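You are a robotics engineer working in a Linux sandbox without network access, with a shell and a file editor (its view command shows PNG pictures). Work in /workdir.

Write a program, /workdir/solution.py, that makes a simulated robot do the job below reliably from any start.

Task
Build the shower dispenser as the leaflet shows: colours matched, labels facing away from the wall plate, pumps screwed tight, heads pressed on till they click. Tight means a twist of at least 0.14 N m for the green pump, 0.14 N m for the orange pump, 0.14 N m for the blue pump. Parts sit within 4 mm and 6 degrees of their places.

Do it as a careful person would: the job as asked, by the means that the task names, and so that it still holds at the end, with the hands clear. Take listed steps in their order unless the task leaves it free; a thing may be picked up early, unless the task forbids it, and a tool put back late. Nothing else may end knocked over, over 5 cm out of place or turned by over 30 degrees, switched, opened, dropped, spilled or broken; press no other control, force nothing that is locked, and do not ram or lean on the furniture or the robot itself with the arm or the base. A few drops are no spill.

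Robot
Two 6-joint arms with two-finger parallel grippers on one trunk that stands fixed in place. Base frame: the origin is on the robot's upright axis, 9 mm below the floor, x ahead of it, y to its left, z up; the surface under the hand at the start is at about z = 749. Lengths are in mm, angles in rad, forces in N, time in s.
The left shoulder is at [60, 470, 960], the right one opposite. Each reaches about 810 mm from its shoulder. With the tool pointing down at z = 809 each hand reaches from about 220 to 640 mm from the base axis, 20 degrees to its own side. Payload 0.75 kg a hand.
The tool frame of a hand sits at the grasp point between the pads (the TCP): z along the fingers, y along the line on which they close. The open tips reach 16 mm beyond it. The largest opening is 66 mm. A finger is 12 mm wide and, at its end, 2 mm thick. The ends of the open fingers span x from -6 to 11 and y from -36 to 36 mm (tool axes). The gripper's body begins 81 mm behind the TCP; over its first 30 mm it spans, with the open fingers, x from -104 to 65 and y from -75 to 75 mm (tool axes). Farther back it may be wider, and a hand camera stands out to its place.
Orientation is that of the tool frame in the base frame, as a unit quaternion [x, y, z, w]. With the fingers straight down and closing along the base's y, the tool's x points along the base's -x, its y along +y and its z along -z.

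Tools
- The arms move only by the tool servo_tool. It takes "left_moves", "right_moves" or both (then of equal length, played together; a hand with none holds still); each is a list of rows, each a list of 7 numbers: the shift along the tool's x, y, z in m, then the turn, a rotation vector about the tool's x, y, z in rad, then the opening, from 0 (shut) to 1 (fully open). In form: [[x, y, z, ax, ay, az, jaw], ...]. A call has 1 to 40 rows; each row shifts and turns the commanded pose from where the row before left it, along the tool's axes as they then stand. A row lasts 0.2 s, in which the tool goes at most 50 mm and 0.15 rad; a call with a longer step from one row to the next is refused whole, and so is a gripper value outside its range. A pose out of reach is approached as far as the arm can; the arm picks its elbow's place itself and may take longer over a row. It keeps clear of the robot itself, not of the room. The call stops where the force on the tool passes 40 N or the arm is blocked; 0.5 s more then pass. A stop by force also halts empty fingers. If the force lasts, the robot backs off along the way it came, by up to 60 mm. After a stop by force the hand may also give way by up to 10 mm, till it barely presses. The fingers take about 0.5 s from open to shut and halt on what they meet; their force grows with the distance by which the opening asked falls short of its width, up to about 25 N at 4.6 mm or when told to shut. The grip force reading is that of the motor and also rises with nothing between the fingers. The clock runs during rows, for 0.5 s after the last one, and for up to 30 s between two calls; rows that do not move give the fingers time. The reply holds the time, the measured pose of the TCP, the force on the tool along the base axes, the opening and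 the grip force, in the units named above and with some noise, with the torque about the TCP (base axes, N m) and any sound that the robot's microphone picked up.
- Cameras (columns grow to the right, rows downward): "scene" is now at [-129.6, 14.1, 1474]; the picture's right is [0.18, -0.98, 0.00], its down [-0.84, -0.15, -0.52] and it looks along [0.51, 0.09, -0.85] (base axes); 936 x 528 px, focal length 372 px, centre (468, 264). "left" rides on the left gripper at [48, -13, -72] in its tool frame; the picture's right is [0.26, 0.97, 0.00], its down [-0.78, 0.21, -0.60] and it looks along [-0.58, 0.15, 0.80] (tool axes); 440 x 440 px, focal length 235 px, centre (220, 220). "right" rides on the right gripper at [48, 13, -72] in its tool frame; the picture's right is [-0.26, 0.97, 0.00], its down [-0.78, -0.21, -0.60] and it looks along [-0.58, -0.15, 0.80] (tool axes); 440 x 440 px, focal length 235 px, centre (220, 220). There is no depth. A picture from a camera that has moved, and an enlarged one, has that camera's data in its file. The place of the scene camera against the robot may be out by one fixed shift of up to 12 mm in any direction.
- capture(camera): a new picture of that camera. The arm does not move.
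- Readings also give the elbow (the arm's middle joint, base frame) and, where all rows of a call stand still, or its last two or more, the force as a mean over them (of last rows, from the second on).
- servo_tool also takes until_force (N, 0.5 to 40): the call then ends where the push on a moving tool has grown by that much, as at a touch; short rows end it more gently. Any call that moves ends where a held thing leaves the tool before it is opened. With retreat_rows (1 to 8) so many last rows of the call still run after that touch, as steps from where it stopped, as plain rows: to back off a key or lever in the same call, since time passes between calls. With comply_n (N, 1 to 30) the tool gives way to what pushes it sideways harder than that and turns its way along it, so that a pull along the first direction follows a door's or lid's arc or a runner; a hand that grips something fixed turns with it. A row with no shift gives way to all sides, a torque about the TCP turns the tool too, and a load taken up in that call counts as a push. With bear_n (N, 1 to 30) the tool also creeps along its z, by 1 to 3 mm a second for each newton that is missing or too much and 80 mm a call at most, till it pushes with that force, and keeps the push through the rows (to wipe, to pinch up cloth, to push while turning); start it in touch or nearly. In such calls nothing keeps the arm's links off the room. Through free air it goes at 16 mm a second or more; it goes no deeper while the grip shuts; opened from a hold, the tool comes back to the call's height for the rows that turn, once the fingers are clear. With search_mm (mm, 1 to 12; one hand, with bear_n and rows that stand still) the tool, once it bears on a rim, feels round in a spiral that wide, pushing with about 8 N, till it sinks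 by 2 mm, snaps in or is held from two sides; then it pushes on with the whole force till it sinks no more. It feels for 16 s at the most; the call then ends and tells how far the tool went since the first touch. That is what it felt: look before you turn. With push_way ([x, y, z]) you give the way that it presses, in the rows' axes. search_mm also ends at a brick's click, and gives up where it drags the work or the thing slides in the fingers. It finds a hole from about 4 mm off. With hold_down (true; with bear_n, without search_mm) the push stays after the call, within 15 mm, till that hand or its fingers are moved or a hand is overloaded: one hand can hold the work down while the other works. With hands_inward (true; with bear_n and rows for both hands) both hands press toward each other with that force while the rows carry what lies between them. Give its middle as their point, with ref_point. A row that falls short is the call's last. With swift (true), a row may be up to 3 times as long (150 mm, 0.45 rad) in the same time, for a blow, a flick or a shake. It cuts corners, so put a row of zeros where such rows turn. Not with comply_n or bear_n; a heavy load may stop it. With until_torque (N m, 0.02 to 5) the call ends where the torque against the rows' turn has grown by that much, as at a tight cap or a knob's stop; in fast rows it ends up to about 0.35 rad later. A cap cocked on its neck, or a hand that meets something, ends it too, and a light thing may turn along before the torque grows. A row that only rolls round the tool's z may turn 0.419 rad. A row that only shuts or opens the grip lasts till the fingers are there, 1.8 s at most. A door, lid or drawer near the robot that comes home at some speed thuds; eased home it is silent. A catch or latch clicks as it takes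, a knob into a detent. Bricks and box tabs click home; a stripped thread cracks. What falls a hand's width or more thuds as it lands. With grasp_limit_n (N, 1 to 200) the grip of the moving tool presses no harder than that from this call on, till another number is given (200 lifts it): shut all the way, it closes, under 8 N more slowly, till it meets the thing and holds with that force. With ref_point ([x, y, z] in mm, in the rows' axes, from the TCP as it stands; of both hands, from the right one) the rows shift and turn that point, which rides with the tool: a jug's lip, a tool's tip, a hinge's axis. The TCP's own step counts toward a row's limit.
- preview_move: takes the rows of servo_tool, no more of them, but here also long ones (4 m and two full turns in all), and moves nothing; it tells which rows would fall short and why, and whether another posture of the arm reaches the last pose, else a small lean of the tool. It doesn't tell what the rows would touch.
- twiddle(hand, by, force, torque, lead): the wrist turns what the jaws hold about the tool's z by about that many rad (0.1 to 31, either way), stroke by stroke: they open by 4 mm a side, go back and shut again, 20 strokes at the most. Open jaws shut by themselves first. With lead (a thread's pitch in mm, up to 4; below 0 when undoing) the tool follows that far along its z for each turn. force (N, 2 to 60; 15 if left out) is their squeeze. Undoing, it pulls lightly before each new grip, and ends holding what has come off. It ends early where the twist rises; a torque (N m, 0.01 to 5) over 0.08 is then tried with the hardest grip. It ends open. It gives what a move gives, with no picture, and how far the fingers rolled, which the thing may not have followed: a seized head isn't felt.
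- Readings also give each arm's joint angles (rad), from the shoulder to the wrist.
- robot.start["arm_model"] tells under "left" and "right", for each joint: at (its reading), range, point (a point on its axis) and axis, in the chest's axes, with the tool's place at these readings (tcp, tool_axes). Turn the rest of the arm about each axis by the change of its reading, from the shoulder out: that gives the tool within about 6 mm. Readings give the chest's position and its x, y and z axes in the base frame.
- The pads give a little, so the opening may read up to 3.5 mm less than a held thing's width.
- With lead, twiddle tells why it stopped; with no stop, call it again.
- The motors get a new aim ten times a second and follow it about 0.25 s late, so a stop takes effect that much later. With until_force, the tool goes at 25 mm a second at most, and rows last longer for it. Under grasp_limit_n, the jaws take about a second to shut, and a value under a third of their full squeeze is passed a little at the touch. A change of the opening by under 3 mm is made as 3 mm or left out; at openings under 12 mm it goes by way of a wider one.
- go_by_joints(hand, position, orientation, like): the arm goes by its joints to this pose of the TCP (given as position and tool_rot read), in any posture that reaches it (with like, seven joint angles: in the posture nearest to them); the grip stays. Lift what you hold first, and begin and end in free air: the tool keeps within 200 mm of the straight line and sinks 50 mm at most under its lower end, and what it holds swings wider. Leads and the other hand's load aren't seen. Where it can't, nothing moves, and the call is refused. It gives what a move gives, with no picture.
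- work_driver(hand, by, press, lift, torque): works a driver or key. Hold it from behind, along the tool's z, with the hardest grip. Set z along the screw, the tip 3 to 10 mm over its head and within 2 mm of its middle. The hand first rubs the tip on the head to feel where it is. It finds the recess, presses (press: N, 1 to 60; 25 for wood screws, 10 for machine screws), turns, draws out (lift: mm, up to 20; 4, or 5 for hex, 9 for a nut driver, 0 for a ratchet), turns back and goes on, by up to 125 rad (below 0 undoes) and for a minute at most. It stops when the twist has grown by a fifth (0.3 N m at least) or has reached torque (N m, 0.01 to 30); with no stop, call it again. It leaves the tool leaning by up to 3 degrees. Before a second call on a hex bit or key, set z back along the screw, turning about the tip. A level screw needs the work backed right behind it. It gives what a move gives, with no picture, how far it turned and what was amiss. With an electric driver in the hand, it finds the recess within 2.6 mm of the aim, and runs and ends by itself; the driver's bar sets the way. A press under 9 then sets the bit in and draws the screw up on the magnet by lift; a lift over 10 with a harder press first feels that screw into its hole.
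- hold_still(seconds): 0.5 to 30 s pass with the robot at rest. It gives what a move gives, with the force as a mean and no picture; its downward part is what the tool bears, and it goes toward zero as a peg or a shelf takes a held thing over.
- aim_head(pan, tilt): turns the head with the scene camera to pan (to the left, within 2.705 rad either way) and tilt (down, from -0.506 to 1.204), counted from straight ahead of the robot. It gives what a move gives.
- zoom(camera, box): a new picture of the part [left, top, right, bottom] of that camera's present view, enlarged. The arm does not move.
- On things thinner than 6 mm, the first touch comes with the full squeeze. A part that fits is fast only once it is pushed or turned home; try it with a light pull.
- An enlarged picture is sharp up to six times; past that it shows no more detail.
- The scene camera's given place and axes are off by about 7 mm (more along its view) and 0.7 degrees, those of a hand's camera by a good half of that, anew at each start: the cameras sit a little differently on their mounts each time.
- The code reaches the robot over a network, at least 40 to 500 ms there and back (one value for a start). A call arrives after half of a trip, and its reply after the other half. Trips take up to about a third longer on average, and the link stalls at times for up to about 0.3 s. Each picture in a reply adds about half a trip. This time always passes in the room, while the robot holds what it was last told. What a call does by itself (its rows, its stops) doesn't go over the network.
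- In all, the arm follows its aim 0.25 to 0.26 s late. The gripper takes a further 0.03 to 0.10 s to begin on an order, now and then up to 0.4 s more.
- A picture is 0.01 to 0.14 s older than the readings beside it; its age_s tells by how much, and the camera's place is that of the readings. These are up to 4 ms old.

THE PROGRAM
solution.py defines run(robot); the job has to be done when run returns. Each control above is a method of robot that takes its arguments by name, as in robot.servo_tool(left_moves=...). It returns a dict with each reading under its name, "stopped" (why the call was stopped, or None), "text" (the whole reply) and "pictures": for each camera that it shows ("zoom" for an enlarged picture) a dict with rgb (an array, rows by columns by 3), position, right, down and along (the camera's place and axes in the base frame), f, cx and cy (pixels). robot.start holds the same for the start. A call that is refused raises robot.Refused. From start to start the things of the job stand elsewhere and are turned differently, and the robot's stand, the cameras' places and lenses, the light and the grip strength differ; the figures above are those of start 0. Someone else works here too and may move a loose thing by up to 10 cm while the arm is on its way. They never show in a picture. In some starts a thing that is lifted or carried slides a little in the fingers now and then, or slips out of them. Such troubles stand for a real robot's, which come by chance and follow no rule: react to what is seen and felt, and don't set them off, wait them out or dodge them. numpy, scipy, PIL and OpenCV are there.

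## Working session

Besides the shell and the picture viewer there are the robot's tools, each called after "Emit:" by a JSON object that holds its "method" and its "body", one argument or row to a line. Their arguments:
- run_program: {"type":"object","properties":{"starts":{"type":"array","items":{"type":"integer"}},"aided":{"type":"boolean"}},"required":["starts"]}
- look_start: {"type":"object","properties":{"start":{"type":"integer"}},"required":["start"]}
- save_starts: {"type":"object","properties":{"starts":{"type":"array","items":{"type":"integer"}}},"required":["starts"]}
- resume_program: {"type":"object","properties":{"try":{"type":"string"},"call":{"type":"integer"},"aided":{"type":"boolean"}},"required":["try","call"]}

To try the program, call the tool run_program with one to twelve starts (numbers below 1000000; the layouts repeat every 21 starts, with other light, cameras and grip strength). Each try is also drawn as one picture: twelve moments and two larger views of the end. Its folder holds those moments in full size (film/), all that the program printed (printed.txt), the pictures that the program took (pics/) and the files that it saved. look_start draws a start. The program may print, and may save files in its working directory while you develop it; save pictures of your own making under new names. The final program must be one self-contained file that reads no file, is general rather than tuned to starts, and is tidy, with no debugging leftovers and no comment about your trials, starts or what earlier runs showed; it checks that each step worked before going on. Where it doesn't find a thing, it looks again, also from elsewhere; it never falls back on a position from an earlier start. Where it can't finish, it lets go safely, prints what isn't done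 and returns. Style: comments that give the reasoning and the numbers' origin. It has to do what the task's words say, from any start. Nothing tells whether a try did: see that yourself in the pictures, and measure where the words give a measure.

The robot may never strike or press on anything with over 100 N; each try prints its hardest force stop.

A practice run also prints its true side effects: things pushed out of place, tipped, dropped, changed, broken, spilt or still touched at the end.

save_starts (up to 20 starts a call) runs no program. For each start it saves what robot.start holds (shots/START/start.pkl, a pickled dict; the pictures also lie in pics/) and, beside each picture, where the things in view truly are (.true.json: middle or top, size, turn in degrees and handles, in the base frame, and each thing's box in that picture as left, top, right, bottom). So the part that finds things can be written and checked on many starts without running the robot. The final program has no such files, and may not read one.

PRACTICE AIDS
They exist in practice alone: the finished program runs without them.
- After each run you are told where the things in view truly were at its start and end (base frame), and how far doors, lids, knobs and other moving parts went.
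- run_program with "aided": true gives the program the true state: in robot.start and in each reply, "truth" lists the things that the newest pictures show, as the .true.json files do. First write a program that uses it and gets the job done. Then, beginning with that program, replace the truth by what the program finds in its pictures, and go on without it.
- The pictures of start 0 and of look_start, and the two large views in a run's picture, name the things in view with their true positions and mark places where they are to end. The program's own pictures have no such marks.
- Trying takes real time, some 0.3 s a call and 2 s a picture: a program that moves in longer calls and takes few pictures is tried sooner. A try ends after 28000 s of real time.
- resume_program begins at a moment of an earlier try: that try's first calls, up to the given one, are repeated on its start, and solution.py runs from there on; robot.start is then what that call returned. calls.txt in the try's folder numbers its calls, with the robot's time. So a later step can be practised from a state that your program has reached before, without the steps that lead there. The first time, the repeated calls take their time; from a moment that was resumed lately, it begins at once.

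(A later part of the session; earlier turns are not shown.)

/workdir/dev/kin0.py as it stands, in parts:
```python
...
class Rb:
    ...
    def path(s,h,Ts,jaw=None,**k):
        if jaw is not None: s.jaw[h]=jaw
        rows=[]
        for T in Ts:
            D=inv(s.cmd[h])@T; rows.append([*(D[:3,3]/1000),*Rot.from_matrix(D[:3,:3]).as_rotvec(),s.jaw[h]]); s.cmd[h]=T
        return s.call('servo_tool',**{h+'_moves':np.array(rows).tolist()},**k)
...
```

Emit:
{"method": "run_program", "body": {
  "starts": [271,272,273,274,275,276,277,278,279,280]
}}

```text
start 271: the program ran to its end; ended at 1305 s after 809 calls; force stops 0; side effects: none; picture: runs/111_start271/film.png
truly, at the start (base frame, mm): dispenser bracket middle [410.0, -197.0, 767.0], turned 69.0 degrees; shampoo bottle middle [625.0, -158.0, 804.0], turned -80.0 degrees; green collar middle [595.0, 24.0, 736.0], turned 127.0 degrees; conditioner bottle middle [503.0, 84.0, 804.0], turned 13.0 degrees; orange collar middle [494.0, 3.0, 736.0], turned 140.0 degrees; body wash bottle middle [587.0, -280.0, 804.0], turned 162.0 degrees; blue collar middle [439.0, 349.0, 736.0], turned -161.0 degrees; neck plate middle [314.0, 15.0, 740.0], turned 75.0 degrees; green pump middle [256.0, -190.0, 743.0], turned 74.0 degrees; green pump head middle [585.0, -388.0, 741.0], turned -41.0 degrees; orange pump middle [258.0, -297.0, 744.0], turned -121.0 degrees; orange pump head middle [238.0, -468.0, 741.0], turned 17.0 degrees; blue pump middle [357.0, -406.0, 744.0], turned -127.0 degrees; blue pump head middle [485.0, -442.0, 741.0], turned -44.0 degrees
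truly, at the end (base frame, mm): dispenser bracket middle [410.0, -126.0, 767.0], turned 132.0 degrees; shampoo bottle middle [462.0, -181.0, 808.0], turned 131.0 degrees; green collar middle [461.0, -180.0, 859.0], turned -11.0 degrees; conditioner bottle middle [412.0, -125.0, 808.0], turned 131.0 degrees; orange collar middle [411.0, -125.0, 859.0], turned 157.0 degrees; body wash bottle middle [361.0, -70.0, 808.0], turned 131.0 degrees; blue collar middle [361.0, -70.0, 859.0], turned -57.0 degrees; neck plate middle [412.0, -125.0, 847.0], turned -48.0 degrees; green pump middle [462.0, -181.0, 829.0], turned -39.0 degrees; green pump head middle [471.0, -173.0, 904.0], turned 131.0 degrees; orange pump middle [412.0, -125.0, 829.0], turned 114.0 degrees; orange pump head middle [420.0, -118.0, 904.0], turned 133.0 degrees; blue pump middle [361.0, -70.0, 829.0], turned -151.0 degrees; blue pump head middle [370.0, -62.0, 904.0], turned 132.0 degrees
Trying to stand the bracket within reach: the plate has moved
The dispenser is built.

start 272: the program ran to its end; ended at 1610 s after 884 calls; force stops 0; side effects: none; picture: runs/111_start272/film.png
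truly, at the start (base frame, mm): dispenser bracket middle [605.0, -80.0, 778.0], turned 67.0 degrees; shampoo bottle middle [664.0, 295.0, 816.0], turned 15.0 degrees; green collar middle [398.0, -36.0, 748.0], turned 153.0 degrees; conditioner bottle middle [495.0, 134.0, 816.0], turned 8.0 degrees; orange collar middle [581.0, 284.0, 748.0], turned 36.0 degrees; body wash bottle middle [620.0, 125.0, 816.0], turned 75.0 degrees; blue collar middle [273.0, 389.0, 748.0], turned 68.0 degrees; neck plate middle [357.0, 149.0, 751.0], turned -115.0 degrees; green pump middle [465.0, -286.0, 755.0], turned -106.0 degrees; green pump head middle [443.0, -206.0, 752.0], turned -89.0 degrees; orange pump middle [473.0, -495.0, 756.0], turned 0.0 degrees; orange pump head middle [396.0, -387.0, 752.0], turned -75.0 degrees; blue pump middle [430.0, -148.0, 756.0], turned 2.0 degrees; blue pump head middle [551.0, -366.0, 752.0], turned 30.0 degrees
truly, at the end (base frame, mm): dispenser bracket middle [315.0, 147.0, 778.0], turned 90.0 degrees; shampoo bottle middle [317.0, 73.0, 820.0], turned 88.0 degrees; green collar middle [316.0, 73.0, 871.0], turned 156.0 degrees; conditioner bottle middle [317.0, 148.0, 820.0], turned 89.0 degrees; orange collar middle [317.0, 148.0, 871.0], turned -95.0 degrees; body wash bottle middle [317.0, 223.0, 820.0], turned 88.0 degrees; blue collar middle [317.0, 223.0, 871.0], turned 10.0 degrees; neck plate middle [317.0, 148.0, 858.0], turned 90.0 degrees; green pump middle [317.0, 73.0, 841.0], turned -52.0 degrees; green pump head middle [328.0, 72.0, 916.0], turned 88.0 degrees; orange pump middle [317.0, 148.0, 841.0], turned -134.0 degrees; orange pump head middle [328.0, 148.0, 916.0], turned 91.0 degrees; blue pump middle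 [317.0, 223.0, 841.0], turned 25.0 degrees; blue pump head middle [329.0, 222.0, 916.0], turned 89.0 degrees
Trying to put the blue bottle in: the fingers missed the blue bottle
Trying to put the blue bottle in: the fingers missed the blue bottle
Trying to put the blue bottle in: the fingers missed the blue bottle
Trying to put the blue bottle in: the fingers missed the blue bottle
Trying to put the blue bottle in: the fingers missed the blue bottle
The dispenser is built.

start 273: the program ran to its end; ended at 1709 s after 922 calls; force stops 0; side effects: none; picture: runs/111_start273/film.png
truly, at the start (base frame, mm): dispenser bracket middle [515.0, -7.0, 767.0], turned -80.0 degrees; shampoo bottle middle [685.0, 141.0, 804.0], turned 9.0 degrees; green collar middle [552.0, 233.0, 736.0], turned -119.0 degrees; conditioner bottle middle [571.0, 320.0, 804.0], turned 148.0 degrees; orange collar middle [598.0, 469.0, 736.0], turned 156.0 degrees; body wash bottle middle [668.0, 48.0, 804.0], turned -71.0 degrees; blue collar middle [670.0, 235.0, 736.0], turned -38.0 degrees; neck plate middle [371.0, 111.0, 740.0], turned -93.0 degrees; green pump middle [314.0, -308.0, 743.0], turned -169.0 degrees; green pump head middle [418.0, -371.0, 741.0], turned -121.0 degrees; orange pump middle [412.0, -75.0, 744.0], turned -8.0 degrees; orange pump head middle [374.0, -294.0, 741.0], turned 128.0 degrees; blue pump middle [526.0, -221.0, 743.0], turned 177.0 degrees; blue pump head middle [354.0, -144.0, 741.0], turned 150.0 degrees
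truly, at the end (base frame, mm): dispenser bracket middle [357.0, 143.0, 767.0], turned -92.0 degrees; shampoo bottle middle [357.0, 219.0, 808.0], turned -91.0 degrees; green collar middle [357.0, 218.0, 859.0], turned 15.0 degrees; conditioner bottle middle [356.0, 144.0, 808.0], turned -92.0 degrees; orange collar middle [356.0, 143.0, 859.0], turned 52.0 degrees; body wash bottle middle [353.0, 67.0, 808.0], turned -92.0 degrees; blue collar middle [354.0, 68.0, 859.0], turned -21.0 degrees; neck plate middle [356.0, 143.0, 847.0], turned -92.0 degrees; green pump middle [357.0, 219.0, 829.0], turned 28.0 degrees; green pump head middle [345.0, 219.0, 904.0], turned -91.0 degrees; orange pump middle [356.0, 144.0, 829.0], turned 48.0 degrees; orange pump head middle [344.0, 144.0, 904.0], turned -94.0 degrees; blue pump middle [353.0, 67.0, 829.0], turned 167.0 degrees; blue pump head middle [342.0, 68.0, 904.0], turned -92.0 degrees
Trying to put the green pump in: the green pump has turned too far in the fingers
Trying to put the orange pump in: the right arm was stopped: stopped in row 7 (right hand): the held thing left the tool; the commanded pose is now the measured one
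The dispenser is built.

start 274: the program ran to its end; ended at 1346 s after 805 calls; force stops 0; side effects: none; picture: runs/111_start274/film.png
truly, at the start (base frame, mm): dispenser bracket middle [586.0, -101.0, 781.0], turned 116.0 degrees; shampoo bottle middle [567.0, 359.0, 819.0], turned -20.0 degrees; green collar middle [632.0, 240.0, 751.0], turned -168.0 degrees; conditioner bottle middle [548.0, 80.0, 819.0], turned 163.0 degrees; orange collar middle [400.0, 301.0, 751.0], turned -175.0 degrees; body wash bottle middle [451.0, 124.0, 819.0], turned -92.0 degrees; blue collar middle [309.0, 330.0, 751.0], turned 23.0 degrees; neck plate middle [304.0, 81.0, 754.0], turned -86.0 degrees; green pump middle [375.0, -308.0, 758.0], turned 152.0 degrees; green pump head middle [465.0, -212.0, 755.0], turned -39.0 degrees; orange pump middle [365.0, -185.0, 758.0], turned -89.0 degrees; orange pump head middle [455.0, -275.0, 755.0], turned 73.0 degrees; blue pump middle [330.0, -367.0, 758.0], turned 133.0 degrees; blue pump head middle [406.0, -26.0, 755.0], turned 151.0 degrees; dispenser leaflet middle [789.0, -147.0, 879.0], turned -88.0 degrees
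truly, at the end (base frame, mm): dispenser bracket middle [340.0, 121.0, 781.0], turned 89.0 degrees; shampoo bottle middle [341.0, 46.0, 823.0], turned 87.0 degrees; green collar middle [341.0, 47.0, 874.0], turned 160.0 degrees; conditioner bottle middle [342.0, 121.0, 823.0], turned 89.0 degrees; orange collar middle [342.0, 122.0, 874.0], turned -101.0 degrees; body wash bottle middle [344.0, 196.0, 823.0], turned 88.0 degrees; blue collar middle [344.0, 196.0, 874.0], turned -44.0 degrees; neck plate middle [342.0, 121.0, 861.0], turned 89.0 degrees; green pump middle [341.0, 46.0, 843.0], turned -44.0 degrees; green pump head middle [352.0, 46.0, 918.0], turned 88.0 degrees; orange pump middle [342.0, 121.0, 843.0], turned 69.0 degrees; orange pump head middle [353.0, 121.0, 919.0], turned 91.0 degrees; blue pump middle [344.0, 196.0, 843.0], turned -112.0 degrees; blue pump head middle [355.0, 195.0, 919.0], turned 90.0 degrees
The dispenser is built.

start 275: the program ran to its end; ended at 1656 s after 927 calls; force stops 0; side effects: none; picture: runs/111_start275/film.png
truly, at the start (base frame, mm): dispenser bracket middle [583.0, 32.0, 783.0], turned -101.0 degrees; shampoo bottle middle [419.0, 307.0, 821.0], turned -10.0 degrees; green collar middle [247.0, 452.0, 753.0], turned 160.0 degrees; conditioner bottle middle [541.0, 396.0, 821.0], turned 35.0 degrees; orange collar middle [322.0, 119.0, 753.0], turned 164.0 degrees; body wash bottle middle [585.0, 225.0, 821.0], turned 30.0 degrees; blue collar middle [481.0, 104.0, 753.0], turned -23.0 degrees; neck plate middle [449.0, -84.0, 756.0], turned -108.0 degrees; green pump middle [395.0, -123.0, 767.0], turned 79.0 degrees; green pump head middle [424.0, 230.0, 757.0],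 turned 155.0 degrees; orange pump middle [398.0, -247.0, 760.0], turned 16.0 degrees; orange pump head middle [604.0, -178.0, 757.0], turned -12.0 degrees; blue pump middle [592.0, -312.0, 760.0], turned 97.0 degrees; blue pump head middle [402.0, -356.0, 757.0], turned 12.0 degrees
truly, at the end (base frame, mm): dispenser bracket middle [312.0, 121.0, 783.0], turned 89.0 degrees; shampoo bottle middle [312.0, 47.0, 825.0], turned 89.0 degrees; green collar middle [312.0, 47.0, 876.0], turned -127.0 degrees; conditioner bottle middle [313.0, 121.0, 825.0], turned 89.0 degrees; orange collar middle [313.0, 121.0, 876.0], turned -70.0 degrees; body wash bottle middle [315.0, 195.0, 825.0], turned 89.0 degrees; blue collar middle [315.0, 196.0, 876.0], turned -171.0 degrees; neck plate middle [313.0, 122.0, 863.0], turned -91.0 degrees; green pump middle [312.0, 47.0, 845.0], turned -69.0 degrees; green pump head middle [324.0, 47.0, 921.0], turned 88.0 degrees; orange pump middle [313.0, 121.0, 845.0], turned -101.0 degrees; orange pump head middle [325.0, 121.0, 921.0], turned 90.0 degrees; blue pump middle [315.0, 195.0, 845.0], turned -21.0 degrees; blue pump head middle [326.0, 196.0, 921.0], turned 90.0 degrees
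The dispenser is built.

start 276: the program ran to its end; ended at 1488 s after 936 calls; force stops 0; side effects: none; picture: runs/111_start276/film.png
truly, at the start (base frame, mm): dispenser bracket middle [416.0, 90.0, 773.0], turned -82.0 degrees; shampoo bottle middle [302.0, 292.0, 810.0], turned -64.0 degrees; green collar middle [220.0, 137.0, 742.0], turned 170.0 degrees; conditioner bottle middle [327.0, 478.0, 810.0], turned 151.0 degrees; orange collar middle [211.0, 297.0, 742.0], turned -116.0 degrees; body wash bottle middle [562.0, 160.0, 810.0], turned 51.0 degrees; blue collar middle [489.0, 380.0, 742.0], turned 140.0 degrees; neck plate middle [298.0, -2.0, 746.0], turned -104.0 degrees; green pump middle [463.0, -453.0, 749.0], turned 178.0 degrees; green pump head middle [375.0, -193.0, 747.0], turned -145.0 degrees; orange pump middle [242.0, -93.0, 750.0], turned 77.0 degrees; orange pump head middle [627.0, -61.0, 747.0], turned 90.0 degrees; blue pump middle [290.0, -104.0, 758.0], turned -151.0 degrees; blue pump head middle [400.0, -306.0, 747.0], turned -169.0 degrees
truly, at the end (base frame, mm): dispenser bracket middle [353.0, 107.0, 773.0], turned 59.0 degrees; shampoo bottle middle [316.0, 41.0, 814.0], turned 59.0 degrees; green collar middle [317.0, 41.0, 865.0], turned -158.0 degrees; conditioner bottle middle [354.0, 105.0, 814.0], turned 59.0 degrees; orange collar middle [354.0, 106.0, 865.0], turned -53.0 degrees; body wash bottle middle [393.0, 170.0, 814.0], turned 58.0 degrees; blue collar middle [393.0, 170.0, 865.0], turned -32.0 degrees; neck plate middle [355.0, 106.0, 853.0], turned -120.0 degrees; green pump middle [316.0, 41.0, 835.0], turned -61.0 degrees; green pump head middle [326.0, 35.0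, 910.0], turned 58.0 degrees; orange pump middle [354.0, 105.0, 835.0], turned 158.0 degrees; orange pump head middle [364.0, 100.0, 910.0], turned 60.0 degrees; blue pump middle [393.0, 170.0, 835.0], turned 94.0 degrees; blue pump head middle [403.0, 164.0, 910.0], turned 60.0 degrees
Trying to stand the bracket within reach: the bracket has moved
Trying to put the blue collar on: the blue collar has turned too far in the fingers
The dispenser is built.

start 277: the program ran to its end; ended at 1304 s after 822 calls; force stops 0; side effects: none; picture: runs/111_start277/film.png
truly, at the start (base frame, mm): dispenser bracket middle [475.0, -60.0, 776.0], turned 1.0 degrees; shampoo bottle middle [317.0, 155.0, 813.0], turned -155.0 degrees; green collar middle [505.0, -179.0, 745.0], turned -7.0 degrees; conditioner bottle middle [406.0, 153.0, 813.0], turned 103.0 degrees; orange collar middle [566.0, 38.0, 745.0], turned -86.0 degrees; body wash bottle middle [372.0, 57.0, 813.0], turned -108.0 degrees; blue collar middle [493.0, 267.0, 745.0], turned 118.0 degrees; neck plate middle [367.0, -225.0, 749.0], turned -129.0 degrees; green pump middle [411.0, -592.0, 752.0], turned -169.0 degrees; green pump head middle [323.0, -520.0, 750.0], turned 158.0 degrees; orange pump middle [511.0, -194.0, 754.0], turned -27.0 degrees; blue pump middle [320.0, -536.0, 761.0], turned -69.0 degrees; blue pump head middle [501.0, -245.0, 750.0], turned 112.0 degrees; dispenser leaflet middle [736.0, -159.0, 873.0], turned -88.0 degrees
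truly, at the end (base frame, mm): dispenser bracket middle [314.0, -136.0, 776.0], turned -91.0 degrees; shampoo bottle middle [314.0, -61.0, 817.0], turned -91.0 degrees; green collar middle [313.0, -62.0, 868.0], turned -10.0 degrees; conditioner bottle middle [312.0, -137.0, 817.0], turned -92.0 degrees; orange collar middle [312.0, -137.0, 868.0], turned -97.0 degrees; body wash bottle middle [311.0, -211.0, 817.0], turned -93.0 degrees; blue collar middle [311.0, -211.0, 868.0], turned -20.0 degrees; neck plate middle [312.0, -137.0, 856.0], turned -91.0 degrees; green pump middle [314.0, -61.0, 838.0], turned 167.0 degrees; green pump head middle [302.0, -61.0, 913.0], turned -90.0 degrees; orange pump middle [312.0, -137.0, 838.0], turned -21.0 degrees; orange pump head middle [301.0, -136.0, 913.0], turned -91.0 degrees; blue pump middle [311.0, -211.0, 838.0], turned -80.0 degrees; blue pump head middle [299.0, -211.0, 913.0], turned -90.0 degrees
The dispenser is built.

start 278: the program ran to its end; ended at 1447 s after 800 calls; force stops 0; side effects: none; picture: runs/111_start278/film.png
truly, at the start (base frame, mm): dispenser bracket middle [400.0, 127.0, 772.0], turned 148.0 degrees; shampoo bottle middle [582.0, 125.0, 810.0], turned 141.0 degrees; green collar middle [598.0, 265.0, 742.0], turned -168.0 degrees; conditioner bottle middle [569.0, 468.0, 810.0], turned -14.0 degrees; orange collar middle [309.0, 450.0, 742.0], turned -38.0 degrees; body wash bottle middle [387.0, 565.0, 810.0], turned -153.0 degrees; blue collar middle [388.0, 306.0, 742.0], turned 55.0 degrees; neck plate middle [420.0, -124.0, 745.0], turned 10.0 degrees; green pump middle [538.0, -438.0, 749.0], turned 157.0 degrees; green pump head middle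 [417.0, -381.0, 746.0], turned 25.0 degrees; orange pump middle [383.0, -166.0, 756.0], turned -112.0 degrees; orange pump head middle [360.0, -16.0, 746.0], turned 97.0 degrees; blue pump middle [483.0, -402.0, 750.0], turned 126.0 degrees; blue pump head middle [554.0, -336.0, 746.0], turned 120.0 degrees
truly, at the end (base frame, mm): dispenser bracket middle [376.0, 176.0, 772.0], turned 132.0 degrees; shampoo bottle middle [427.0, 121.0, 814.0], turned 133.0 degrees; green collar middle [427.0, 120.0, 865.0], turned 166.0 degrees; conditioner bottle middle [377.0, 177.0, 814.0], turned 130.0 degrees; orange collar middle [378.0, 177.0, 865.0], turned 142.0 degrees; body wash bottle middle [327.0, 233.0, 814.0], turned 130.0 degrees; blue collar middle [327.0, 234.0, 865.0], turned -70.0 degrees; neck plate middle [377.0, 177.0, 852.0], turned -48.0 degrees; green pump middle [427.0, 121.0, 835.0], turned -151.0 degrees; green pump head middle [435.0, 129.0, 910.0], turned 132.0 degrees; orange pump middle [377.0, 177.0, 834.0], turned -119.0 degrees; orange pump head middle [386.0, 184.0, 910.0], turned 132.0 degrees; blue pump middle [327.0, 233.0, 835.0], turned -112.0 degrees; blue pump head middle [336.0, 241.0, 910.0], turned 131.0 degrees
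Trying to put the neck plate on: the plate has left the fingers
The dispenser is built.

start 279: the program ran to its end; ended at 729 s after 356 calls; force stops 0; side effects: none; picture: runs/111_start279/film.png
truly, at the start (base frame, mm): dispenser bracket middle [432.0, -138.0, 776.0], turned 84.0 degrees; shampoo bottle middle [619.0, 394.0, 814.0], turned 81.0 degrees; green collar middle [396.0, 253.0, 746.0], turned -141.0 degrees; conditioner bottle middle [300.0, 318.0, 814.0], turned -113.0 degrees; orange collar middle [571.0, 150.0, 746.0], turned 139.0 degrees; body wash bottle middle [539.0, 53.0, 814.0], turned 176.0 degrees; blue collar middle [527.0, -74.0, 746.0], turned 174.0 degrees; neck plate middle [292.0, 74.0, 749.0], turned 85.0 degrees; green pump middle [344.0, -174.0, 753.0], turned 137.0 degrees; green pump head middle [385.0, -324.0, 750.0], turned 13.0 degrees; orange pump middle [459.0, -463.0, 753.0], turned -47.0 degrees; orange pump head middle [407.0, -461.0, 750.0], turned 91.0 degrees; blue pump middle [633.0, -337.0, 753.0], turned 157.0 degrees; blue pump head middle [383.0, 68.0, 750.0], turned 95.0 degrees
truly, at the end (base frame, mm): dispenser bracket middle [360.0, -159.0, 776.0], turned 60.0 degrees; shampoo bottle middle [325.0, -225.0, 818.0], turned 60.0 degrees; green collar middle [559.0, -330.0, 746.0], turned -75.0 degrees; conditioner bottle middle [362.0, -161.0, 818.0], turned 60.0 degrees; orange collar middle [571.0, 150.0, 746.0], turned 139.0 degrees; body wash bottle middle [399.0, -94.0, 818.0], turned 60.0 degrees; blue collar middle [527.0, -74.0, 746.0], turned 174.0 degrees; neck plate middle [362.0, -160.0, 856.0], turned 60.0 degrees; green pump middle [305.0, -477.0, 753.0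], turned -18.0 degrees; green pump head middle [385.0, -324.0, 750.0], turned 13.0 degrees; orange pump middle [459.0, -463.0, 753.0], turned -47.0 degrees; orange pump head middle [407.0, -461.0, 750.0], turned 91.0 degrees; blue pump middle [634.0, -334.0, 753.0], turned 90.0 degrees; blue pump head middle [383.0, 68.0, 750.0], turned 95.0 degrees
Trying to put the green collar on: the left arm was stopped: stopped in row 10 (left hand): the held thing left the tool; the commanded pose is now the measured one
Trying to put the green collar on: no grasp takes the green collar to its place
Trying to put the green collar on: no grasp takes the green collar to its place
Trying to put the green collar on: no grasp takes the green collar to its place
Trying to put the green collar on: no grasp takes the green collar to its place
Trying to put the green collar on: no grasp takes the green collar to its place
Trying to put the green collar on: no grasp takes the green collar to its place
Trying to put the green collar on: no grasp takes the green collar to its place
Trying to put the green collar on: no grasp takes the green collar to its place
Not done: put the green collar on, put the orange collar on, put the blue collar on, put the green pump in, put the orange pump in, put the blue pump in, screw the green pump tight, screw the orange pump tight, screw the blue pump tight, press the green head on, press the orange head on, press the blue head on

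start 280: the program ran to its end; ended at 1315 s after 799 calls; force stops 0; side effects: none; picture: runs/111_start280/film.png
truly, at the start (base frame, mm): dispenser bracket middle [450.0, -45.0, 770.0], turned -89.0 degrees; shampoo bottle middle [508.0, 161.0, 808.0], turned -53.0 degrees; green collar middle [423.0, 128.0, 740.0], turned -14.0 degrees; conditioner bottle middle [483.0, 272.0, 808.0], turned 104.0 degrees; orange collar middle [612.0, 338.0, 740.0], turned 8.0 degrees; body wash bottle middle [584.0, -87.0, 808.0], turned -90.0 degrees; blue collar middle [354.0, 245.0, 740.0], turned 107.0 degrees; neck plate middle [308.0, 49.0, 743.0], turned 91.0 degrees; green pump middle [577.0, -371.0, 747.0], turned -133.0 degrees; green pump head middle [366.0, -341.0, 744.0], turned 45.0 degrees; orange pump middle [304.0, -384.0, 747.0], turned 1.0 degrees; orange pump head middle [260.0, -148.0, 744.0], turned 162.0 degrees; blue pump middle [266.0, -69.0, 747.0], turned -147.0 degrees; blue pump head middle [581.0, -198.0, 744.0], turned 14.0 degrees
truly, at the end (base frame, mm): dispenser bracket middle [386.0, -180.0, 770.0], turned 45.0 degrees; shampoo bottle middle [335.0, -235.0, 812.0], turned 45.0 degrees; green collar middle [335.0, -235.0, 863.0], turned -147.0 degrees; conditioner bottle middle [387.0, -182.0, 812.0], turned 43.0 degrees; orange collar middle [387.0, -182.0, 863.0], turned -65.0 degrees; body wash bottle middle [440.0, -130.0, 812.0], turned 45.0 degrees; blue collar middle [440.0, -130.0, 863.0], turned -26.0 degrees; neck plate middle [387.0, -182.0, 850.0], turned 44.0 degrees; green pump middle [335.0, -235.0, 832.0], turned -85.0 degrees; green pump head middle [343.0, -243.0, 908.0], turned 45.0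 degrees; orange pump middle [387.0, -182.0, 832.0], turned 123.0 degrees; orange pump head middle [395.0, -190.0, 908.0], turned 45.0 degrees; blue pump middle [440.0, -130.0, 832.0], turned 124.0 degrees; blue pump head middle [449.0, -138.0, 908.0], turned 45.0 degrees
Trying to put the orange collar on: the orange collar has moved
The dispenser is built.
```

```bash
cd /workdir && for s in 271 273 274 275 276 277 278 280; do rm -rf runs/111_start$s/{pics,film}; done; ls runs/111_start279/pics/*.png | awk -F/ '{print $4}' | tail -110 | sed 's/.png//' | paste -sd' '; awk 'NR>=195 && NR<=260 {print $1":"$2":"substr($4,1,4)}' runs/111_start279/calls.txt | paste -sd' '
```

```text
169_left 174_left 178_left 179_left 180_zoom 182_left 183_zoom 186_left 188_left 189_zoom 193_left 197_left 199_left 201_left 205_left 210_left 214_left 215_left 216_zoom 218_left 219_zoom 225_left 228_left 229_zoom 233_left 237_left 239_left 243_right 246_right 251_right 253_right 254_right 255_zoom 258_right 259_zoom 265_right 269_right 273_left 278_left 283_left 292_zoom 293_zoom 294_zoom 295_zoom 296_zoom 297_zoom 301_right 302_zoom 305_zoom 306_zoom 307_zoom 308_zoom 309_zoom 310_zoom 314_right 315_zoom 318_zoom 319_zoom 320_zoom 321_zoom 322_zoom 323_zoom 327_right 328_zoom 331_zoom 332_zoom 333_zoom 334_zoom 335_zoom 336_zoom 340_right 341_zoom 343_zoom 344_zoom 345_zoom 346_zoom 347_zoom 348_zoom 351_right 352_zoom 356_zoom 357_zoom 358_zoom 359_zoom 360_zoom 361_zoom 364_right 365_zoom 368_zoom 369_zoom 370_zoom 371_zoom 372_zoom 373_zoom 377_right 378_zoom 381_zoom 382_zoom 383_zoom 384_zoom 385_zoom 386_zoom 390_right 391_zoom 393_zoom 394_zoom 395_zoom 396_zoom 397_zoom 398_zoom
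195:374.6:capt 196:376.3:serv 197:376.6:capt 198:377.6:zoom 199:379.4:serv 200:380.6:serv 201:382.0:serv 202:382.3:capt 203:384.8:serv 204:386.2:serv 205:388.4:serv 206:388.6:capt 207:394.3:serv 208:394.6:capt 209:401.1:serv 210:407.5:serv 211:407.8:capt 212:409.8:serv 213:411.2:serv 214:411.5:capt 215:413.1:serv 216:414.5:serv 217:415.8:serv 218:417.4:serv 219:417.7:capt 220:421.0:serv 221:421.3:capt 222:421.9:capt 223:422.5:zoom 224:424.5:serv 225:424.8:capt 226:425.5:zoom 227:427.4:serv 228:428.6:serv 229:429.8:serv 230:431.0:serv 231:432.5:serv 232:432.7:capt 233:435.0:serv 234:436.9:serv 235:439.0:serv 236:439.3:capt 237:443.8:serv 238:450.8:serv 239:451.1:capt 240:453.2:serv 241:454.6:serv 242:455.8:serv 243:457.0:serv 244:457.3:capt 245:458.9:serv 246:460.3:serv 247:461.6:serv 248:463.3:serv 249:463.5:capt 250:473.0:serv 251:476.4:serv 252:477.6:serv 253:478.9:serv 254:481.1:serv 255:490.0:serv 256:497.8:serv 257:498.0:zoom 258:498.5:zoom 259:499.0:zoom 260:499.5:zoom
```

View /workdir/runs/111_start279/film.png

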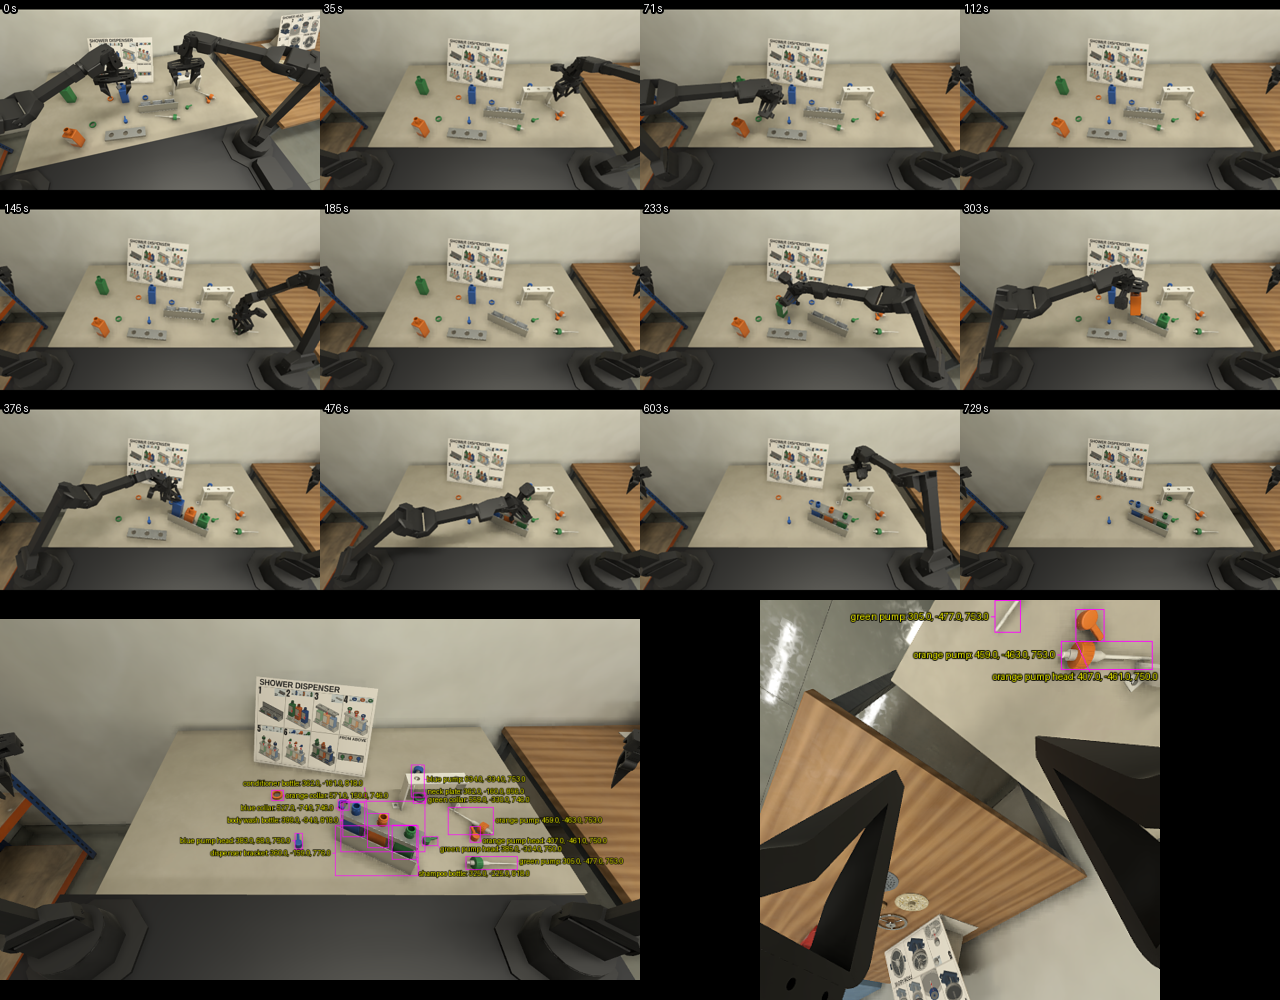

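```bash
cd /workdir && cat src/75_grasps.py
```

```text
# ---------------------------------------------------------------------------------------------
# Choosing arm and grasp, and places to set a part down where one grasp cannot do it all
# ---------------------------------------------------------------------------------------------

SPARE_OPENING = 13.0  # beyond a part's width, to take it and to let it go
LIFT = 20.0           # straight up from the table
HEAVY_REACH = 565.0   # with the hand farther out than this, the shoulder is too weak to lift the bracket
# Costs only rank the choices: setting a part down on its way, and clearing another out of the hand's way.
RELAY_COST, CLEARING_COST = 4.0, 9.0


class Grasp:
    """The tool's pose in a part's frame, the width between the fingers there, and how much it is disliked."""

    def __init__(self, tool, width, cost):
        self.tool, self.width, self.cost = tool, width, cost
        self.opening = min(width + SPARE_OPENING, FULL_OPENING)


def pinches(frame, width, depth, tilts, cost=0.0, floor=-FAR):
    """Grasps that close along a frame's y axis, tilted (in degrees) about that axis from straight down.

    The tips reach up to depth beyond the frame's origin, but their corners stay above the floor.
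    """
    grasps = []
    for tilt, flip in itertools.product(np.radians(tilts), (0, np.pi)):
        deepest = (frame[2, 3] - floor - 6 * abs(np.sin(tilt))) / max(np.cos(tilt), 0.1)
        tool = frame @ turn("y", np.pi + tilt) @ turn("z", flip) @ shift(-TIP_SIDE, 0, min(depth, deepest) - TIP_REACH)
        grasps.append(Grasp(tool, width, cost))
    return grasps


@functools.lru_cache(maxsize=None)
def grasps_for(part):
    kind, across, leaning = part.kind, turn("z", np.pi / 2), np.arange(-60, 61, 10)
    if kind == "bottle":
        # It is taken just below its shoulder. One that has fallen over may be in reach only by its neck or its foot.
        by_body = [pinches(shift(z=height) @ axis, width, depth, tilts, cost + (width - 46) / 12)
                   for height, depth, tilts, cost in ((101, 17, range(-90, 91, 15), 0), (35, 12, range(100, 261, 20), 6))
                   for axis, width in ((np.eye(4), 46), (across, 52))]
        by_neck = [pinches(shift(z=133) @ turn("z", a), 24, 11, (-85, -65, -45, 45, 65, 85), 5, SHOULDER + 3)
                   for a in full_circle(16)[:8]]
        return sum(by_body + by_neck, [])
    if kind == "bracket":
        # It is taken by its wall plate, or by the two walls between neighbouring pockets.
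        by_pockets = [pinches(shift(x, 5, 26) @ across, 21, 8, (-20, -30, -45), 2) for x in (-37.5, 37.5)]
        by_wall = [pinches(shift(x, 30.5, 54), 3, 16, np.arange(-70, 71, 10), abs(x) / 15, LIP + 3) for x in (-45, 0, 45)]
        return sum(by_pockets + by_wall, [])
    if kind == "plate":
        # It is taken by its long edges, or, with no room beside it, through two neighbouring holes.
        by_holes = [pinches(shift(x, 0, PLATE_TOP) @ across, 48, 7, (-30, -15, 0, 15, 30), 4) for x in (-37.5, 37.5)]
        return sum(by_holes + [pinches(shift(x, 0, 9), 54, 9, leaning, abs(x) / 12, 2) for x in (-25, 0, 25)], [])
    if kind == "collar":
        return pinches(shift(z=5), 37, 4, leaning, 0, 1.2)
    if kind == "pump":
        # It is taken across its cap, or, with no room on one side, by the cap's edge from top to bottom.
        by_sides = [pinches(shift(z=10.5), 34, depth, np.arange(-130, 131, 10), cost) for depth, cost in ((10, 0), (4, 3))]
        grasps = sum(by_sides, pinches(shift(z=CAP_TOP / 2) @ turn("x", np.pi / 2), CAP_TOP, -9, (60, 120), 4))
        for grasp in grasps:
            grasp.cost += 3 * (grasp.tool[2, 0] < -0.4)  # the end of a tube on the camera's own side is out of its view
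        # One whose cap has got under the rack is pulled out by its tube.
        return sum((pinches(shift(z=z), 4.4, 3, np.arange(50, 131, 15), 8 - z / 15) for z in (-42, -62, -82, -98)), grasps)
    # A head is taken beside its spout; the more the fingers lean over that, the less askew they can be.
    grasps = sum((pinches(shift(z=10) @ across @ turn("z", a), 22, 8, leaning[leaning >= 85 * abs(a) - 60], 2 * abs(a), 2.5)
                  for a in (0, -0.23, 0.23, -0.55, 0.55)), [])
    # At the very end of the reach the fingertips just nip its back, as flat as the hand's camera lets them.
    grasps += sum((pinches(shift(z=13) @ across @ turn("z", a), 22, 0, [53], 8) for a in np.linspace(-0.8, 0.8, 7)), [])
    # One that has fallen over is taken from the spout's tip to its back, which rights it from its side,
    # or else by its two faces or above its spout, to be laid on its side.
    for rests, middle, axis, width, depth, floor in ((part.rests[:3], (0, -11.5, 14.5), np.eye(4), 44, 8, 1.5),
                                                     (part.rests[1:3], (0, 0, HEAD_TOP / 2), across, HEAD_TOP, 8, 3),
                                                     (part.rests[3:], (0, 0, 0), np.eye(4), 22, 5, 7.5)):
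        for rest in rests:
            lying = pinches(shift(*carry(rest, middle)[:2], floor + 9) @ axis, width, depth, leaning, floor=floor)
            grasps += [Grasp(inverse(rest) @ grasp.tool, width, 5) for grasp in lying]
    return grasps


def equivalents(part, T):
    """Poses at which the part looks just as it does at T; a lying round part's y axis stays about level."""
    if not part.round:
        return np.array([T @ turn("z", a) for a in full_circle(2 if part.kind == "plate" else 1)])
    row, spins = 0, full_circle(24)
    if abs(T[2, 2]) < 0.9:
        row, spins = 2, spins[abs(np.sin(spins)) < 0.6]
    return np.array([T @ turn("z", np.arctan2(T[row, 1], T[row, 0]) + a) for a in spins])


def backed_off(tools, distance):
    """The tool's pose drawn back half along its fingers and half upwards."""
    moved = tools.copy()
    moved[..., :3, 3] += distance * unit(np.array([0, 0, 1]) - tools[..., :3, 2])
    return moved


def approach_balls(tools, opening):
    """Centres and radii of the balls that cover the hand at these poses and on its last way there."""
    balls = hand_balls(opening)
    centres = [carry_each(backed_off(tools, distance), balls) for distance in (0, 20, 45)]
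    return np.concatenate(centres, -2), np.tile(balls[:, 3], 3)


def strain(q):
    """A cost that grows near the ends of the joints' ranges, with a rolled forearm, which sags, and with
    a stretched arm, which lands less exactly."""
    margin = np.maximum(np.minimum(q - JOINT_LOW, JOINT_HIGH - q), 0)
    return ((1.5 * np.exp(-margin / 0.12) + 6 * np.exp(-margin / 0.02)).sum(-1)
            + 0.3 * abs(q[..., 3]) + 4 * np.exp(-margin[..., 2] / 0.2))


def haul(arm, part, tools):
    """The way that a part has to be dragged towards the shoulder before it can be lifted."""
    inward = (arm.model.shoulder[:3, 3] - tools[..., :3, 3] + 100 * tools[..., :3, 2]) * (1, 1, 0)
    excess = np.linalg.norm(inward, axis=-1, keepdims=True) - HEAVY_REACH
    return unit(inward) * np.maximum(excess, 0) * (part.kind == "bracket")


def reach_costs(arm, part, tools, travel, dragging=False):
    """Cost of holding the part with the tool at these poses and straight above them; infinite out of reach."""
    stages, way = np.array([tools] * 3), haul(arm, part, tools)
    stages[..., :3, 3] += [share * (way + (0, 0, travel + 10)) for share in (0, 0.5, 1)]
    q, drag = arm.model.solve(stages), np.linalg.norm(way, axis=-1)
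    possible = within_range(q).all(0) & (abs(np.diff(q, axis=0)).max((0, -1)) < 0.25 + travel / 400 + drag / 150)
    costs = strain(q).max(0) + 2 * (1 + tools[..., 2, 2]) + np.sqrt(drag) / 2
    return np.where(possible & (dragging | (drag == 0)), costs, np.inf)


class Place:
    """A pose for a part on some base, the height from which it goes straight down there, a dislike,
    and the place to which it is then slid, if any."""

    def __init__(self, base, local, travel=LIFT, cost=0.0, then=None):
        self.base, self.local, self.travel, self.cost, self.then = base, local, travel, cost, then

    @property
    def pose(self):
        return self.base.pose @ self.local


class Planner:
    """The cheapest way of one part to its goal, as a chain of grasps with stops on the table between them.

    A part that is only to be put aside makes at least one stop. What is now at its goal does not count
    then, and a way on from the stop is liked but not needed.
    """

    def __init__(self, room, part, goal, grasps, aside=False):
        self.room, self.part, self.goal, self.grasps, self.aside = room, part, goal, grasps, aside
        self.tools = np.array([grasp.tool for grasp in grasps])
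        self.dislike = np.array([grasp.cost for grasp in grasps])
        self.openings = np.array([grasp.opening for grasp in grasps])
        self.items, self.table = room.items(part), room.sight.table
        self.spot_items = self.items + [block for owner, block in room.reserved if owner is not part]

    def _off_table(self, tools):
        """Which of these poses (any x grasps) keep the hand out of the table."""
        balls = np.array([hand_balls(opening) for opening in self.openings])
        heights = np.einsum("...gj,gnj->...gn", tools[..., 2, :3], balls[..., :3]) + tools[..., 2, 3:]
        return (heights - balls[..., 3]).min(-1) > self.table.pose[2, 3] - 1.5

    def costs(self, place, items):
        """Cost for each arm, equivalent pose and grasp of having the hand at this place, among these items."""
        tools = equivalents(self.part, place.pose)[:, None] @ self.tools
        costs = np.array([reach_costs(arm, self.part, tools, place.travel, place.base is self.part)
                          for arm in self.room.arms])
        costs[:, ~self._off_table(tools)] = np.inf
        for opening in np.unique(self.openings):
            chosen = np.isfinite(costs).any(0) & (self.openings == opening)
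            gap = clearance(items, *approach_balls(tools[chosen], opening))
            costs[:, chosen] += np.interp(gap, (-2.5, 0, 3, 10), (15, 3, 1, 0), left=np.inf)
        return np.maximum(costs, self.costs(place.then, items)) if place.then else costs

    def least_cost(self, place, items):
        return (self.costs(place, items) + self.dislike).min()

    def spots(self, rest):
        """Free places on the table for the part lying in this way; those with more room are liked better."""
        part = self.part
        headings = full_circle({"collar": 1, "bracket": 24}.get(part.kind, 12))
        poses = self.room.sight.front @ level_poses(np.arange(270, 600, 40), np.arange(-440, 441, 55), headings) @ rest
        skin = carry_each(self.table.pose @ poses, part.shape.skin[::max(1, len(part.shape.skin) // 60)])
        gaps = np.minimum(clearance(self.spot_items, skin, 15) + 15, self.room.sight.inside_rim(skin).min(1) - 40)
        return [Place(self.table, T, cost=4 * np.exp(-(gap - 15) / 10)) for T, gap in zip(poses, gaps) if gap > 15]

    def _rough_costs(self, spots):
        """Costs (spots x arms x grasps) by reach alone, for spots that differ only in position and heading."""
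        tools = np.array([equivalents(self.part, spot.pose) for spot in spots])[:, :, None]
        spin, grasp = np.nonzero(self._off_table(tools[0] @ self.tools))
        costs = np.full((len(spots), 2, tools.shape[1], len(self.grasps)), np.inf)
        for first, (number, arm) in itertools.product(range(0, len(spots), 200), enumerate(self.room.arms)):
            some = slice(first, first + 200)
            costs[some, number, spin, grasp] = reach_costs(arm, self.part, tools[some, spin, 0] @ self.tools[grasp], LIFT)
        return costs.min(2)

    def cheapest(self, first_costs):
        """Given the costs (arms x grasps) of getting hold of the part: the arm's number, the grasp's
        number, and the place to take it next."""
        goal_costs = (np.minimum(self.costs(self.goal, []), 2 * CLEARING_COST) if self.aside
                      else self.costs(self.goal, self.items)).min(1)
        places, total = [self.goal], (first_costs + self.dislike + goal_costs)[None]
        if self.aside or not total.min() < first_costs.min() + goal_costs.min() + RELAY_COST:
            spots, costs = [], []
            for rest in self.part.rests[:1] if self.part.kind == "bracket" else self.part.rests:
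                if more := self.spots(rest):
                    spots, costs = spots + more, [*costs, *self._rough_costs(more)]
                    places = [self.goal, *spots]
                    total = self._with_stops(first_costs, goal_costs, spots, np.array(costs))
                    if np.isfinite(total.min()):
                        break
        if not np.isfinite(total.min()):
            raise Setback(f"no grasp takes the {self.part.name} to its place")
        place, arm, grasp = np.unravel_index(total.argmin(), total.shape)
        return arm, grasp, places[place]

    def _with_stops(self, first_costs, goal_costs, spots, costs):
        """The whole cost by way of the goal and each spot, with up to three stops. The slow test for things
        in the way is made only for the spots on the best chain, until that chain no longer changes."""
        fees, tested = np.array([spot.cost + RELAY_COST for spot in spots]), set()
        while True:
            levels = [np.concatenate([goal_costs[None], np.full(costs.shape, np.inf)])]
            for _ in range(3):
                from_spot = fees + (costs + self.dislike + levels[0].min(0)).min((1, 2))
                levels.insert(0, np.concatenate([goal_costs[None], costs + from_spot[:, None, None]]))
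            if self.aside:
                levels[0][0] = np.inf
            holding, chain_of_spots = first_costs, set()
            for onward in levels:
                spot = (holding + self.dislike + onward).min((1, 2)).argmin() - 1
                if spot < 0:
                    break
                holding = costs[spot]
                chain_of_spots.add(spot)
            if chain_of_spots <= tested:
                return first_costs + self.dislike + levels[0]
            for spot in chain_of_spots - tested:
                costs[spot] = self.costs(spots[spot], self.spot_items).min(1)
            tested |= chain_of_spots
```

```bash
cd /workdir && awk '{print $1":"int($2)":"substr($4,1,1)}' runs/111_start272/calls.txt | sed -n 150,300p | paste -sd' '; ls runs/111_start272/pics/*.png | awk -F/ '{print $4}' | sed 's/.png//' | sed -n 95,190p | paste -sd' '
```

```text
150:293:s 151:294:s 152:295:s 153:295:c 154:297:s 155:299:s 156:301:s 157:301:c 158:305:s 159:305:c 160:311:s 161:312:c 162:313:s 163:315:s 164:315:c 165:316:s 166:318:s 167:319:s 168:321:s 169:323:s 170:329:s 171:329:z 172:330:z 173:330:z 174:330:z 175:331:z 176:331:z 177:340:s 178:340:c 179:342:s 180:343:s 181:343:c 182:345:s 183:346:s 184:348:s 185:350:s 186:352:s 187:357:s 188:358:z 189:358:z 190:358:z 191:359:z 192:359:z 193:359:z 194:369:s 195:369:c 196:371:s 197:372:s 198:372:c 199:374:s 200:375:s 201:376:s 202:379:s 203:381:s 204:387:s 205:387:z 206:388:z 207:388:z 208:388:z 209:389:z 210:389:z 211:397:s 212:397:c 213:399:s 214:400:s 215:402:s 216:403:s 217:403:c 218:405:s 219:406:s 220:407:s 221:410:s 222:412:s 223:417:s 224:417:z 225:417:z 226:418:z 227:418:z 228:418:z 229:419:z 230:429:s 231:429:c 232:431:s 233:432:s 234:432:c 235:434:s 236:436:s 237:437:s 238:439:s 239:441:s 240:447:s 241:447:z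 242:448:z 243:448:z 244:448:z 245:449:z 246:449:z 247:458:s 248:459:c 249:459:z 250:469:s 251:469:c 252:471:s 253:473:s 254:473:c 255:474:s 256:476:s 257:477:s 258:479:s 259:479:c 260:487:s 261:487:c 262:488:c 263:490:s 264:491:s 265:492:s 266:495:s 267:497:s 268:497:c 269:501:s 270:502:c 271:503:s 272:505:s 273:505:c 274:506:s 275:508:s 276:509:s 277:511:s 278:511:c 279:515:s 280:515:c 281:515:c 282:516:z 283:518:s 284:518:c 285:519:z 286:521:s 287:522:s 288:523:s 289:523:c 290:525:s 291:525:c 292:526:z 293:528:s 294:529:s 295:530:s 296:530:c 297:533:s 298:535:s 299:537:s 300:537:c
238_zoom 239_zoom 241_zoom 243_left 248_left 256_zoom 257_zoom 258_zoom 259_zoom 260_zoom 261_zoom 263_left 267_left 274_zoom 275_zoom 276_zoom 277_zoom 278_zoom 279_zoom 282_left 283_zoom 285_left 288_left 293_left 296_left 297_left 303_left 305_left 308_left 313_left 316_left 317_left 318_zoom 320_left 321_zoom 325_left 327_left 328_zoom 332_left 336_left 338_left 341_left 344_left 349_left 351_left 352_left 353_zoom 355_left 356_zoom 362_left 367_left 370_right 374_right 379_right 381_right 382_zoom 386_right 387_zoom 388_zoom 395_right 397_right 399_right 402_right 403_zoom 404_zoom 408_right 413_right 416_left 420_left 425_left 427_left 428_zoom 431_left 432_zoom 433_zoom 439_left 443_left 445_left 448_left 453_left 455_left 456_zoom 459_left 460_zoom 461_zoom 469_left 473_left 476_right 479_right 484_right 487_right 488_right 489_zoom 491_right 492_zoom 495_right
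```

```bash
cd /workdir && python3 - <<'E'
import glob,cv2,numpy as np,os
fs=[f for f in sorted(glob.glob('runs/111_start272/pics/*.png')) if 'zoom' not in f and 'scene' not in f and 172<=int(os.path.basename(f)[:3])<=294]
print([os.path.basename(f)[:5] for f in fs])
ims=[cv2.putText(cv2.resize(cv2.imread(f),(300,300)),os.path.basename(f)[:5],(5,20),0,.6,(0,0,255),2) for f in fs][-15:]
while len(ims)%5: ims.append(ims[0]*0)
cv2.imwrite('pics/m.png',np.vstack([np.hstack(ims[i:i+5]) for i in range(0,len(ims),5)]))
E
grep -n "def set_jaw" -A22 src/65_arm.py; grep -h "gripped.*bottle" runs/10[023]_*/trace.txt | awk '{d=$6-$8; printf "%d:%.0f\n",$8,d}' | sort | uniq -c
```

```text
['173_l', '179_l', '183_l', '185_l', '188_l', '191_l', '206_l', '209_l', '225_l', '228_l', '243_l', '248_l', '263_l', '267_l', '282_l', '285_l', '288_l', '293_l']
165:    def set_jaw(self, opening):
166-        self.jaw = min(opening, FULL_OPENING)
167-        self.take_reply(self._send([[0] * 6 + [self.jaw / FULL_OPENING]] * 2), touching=True)
168-
169-    def balls(self, q):
170-        """Balls in the map that cover the hand, its load and the forearm at these angles."""
171-        points, tool = self.model.true_chain(q)
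172-        balls = hand_balls(self.opening if self.held else max(self.opening, self.jaw))
173-        if self.held:
174-            skin = carry(self.held.local, self.held.shape.skin)
175-            balls = np.vstack([balls, np.c_[skin, np.zeros(len(skin))]])
176-        forearm = np.c_[np.linspace(points[3], points[2], 7), np.full(7, 42)]
177-        return np.vstack([np.c_[carry(tool, balls[:, :3]), balls[:, 3]], forearm])
      3 24:-2
    127 46:-1
     17 52:-1
```

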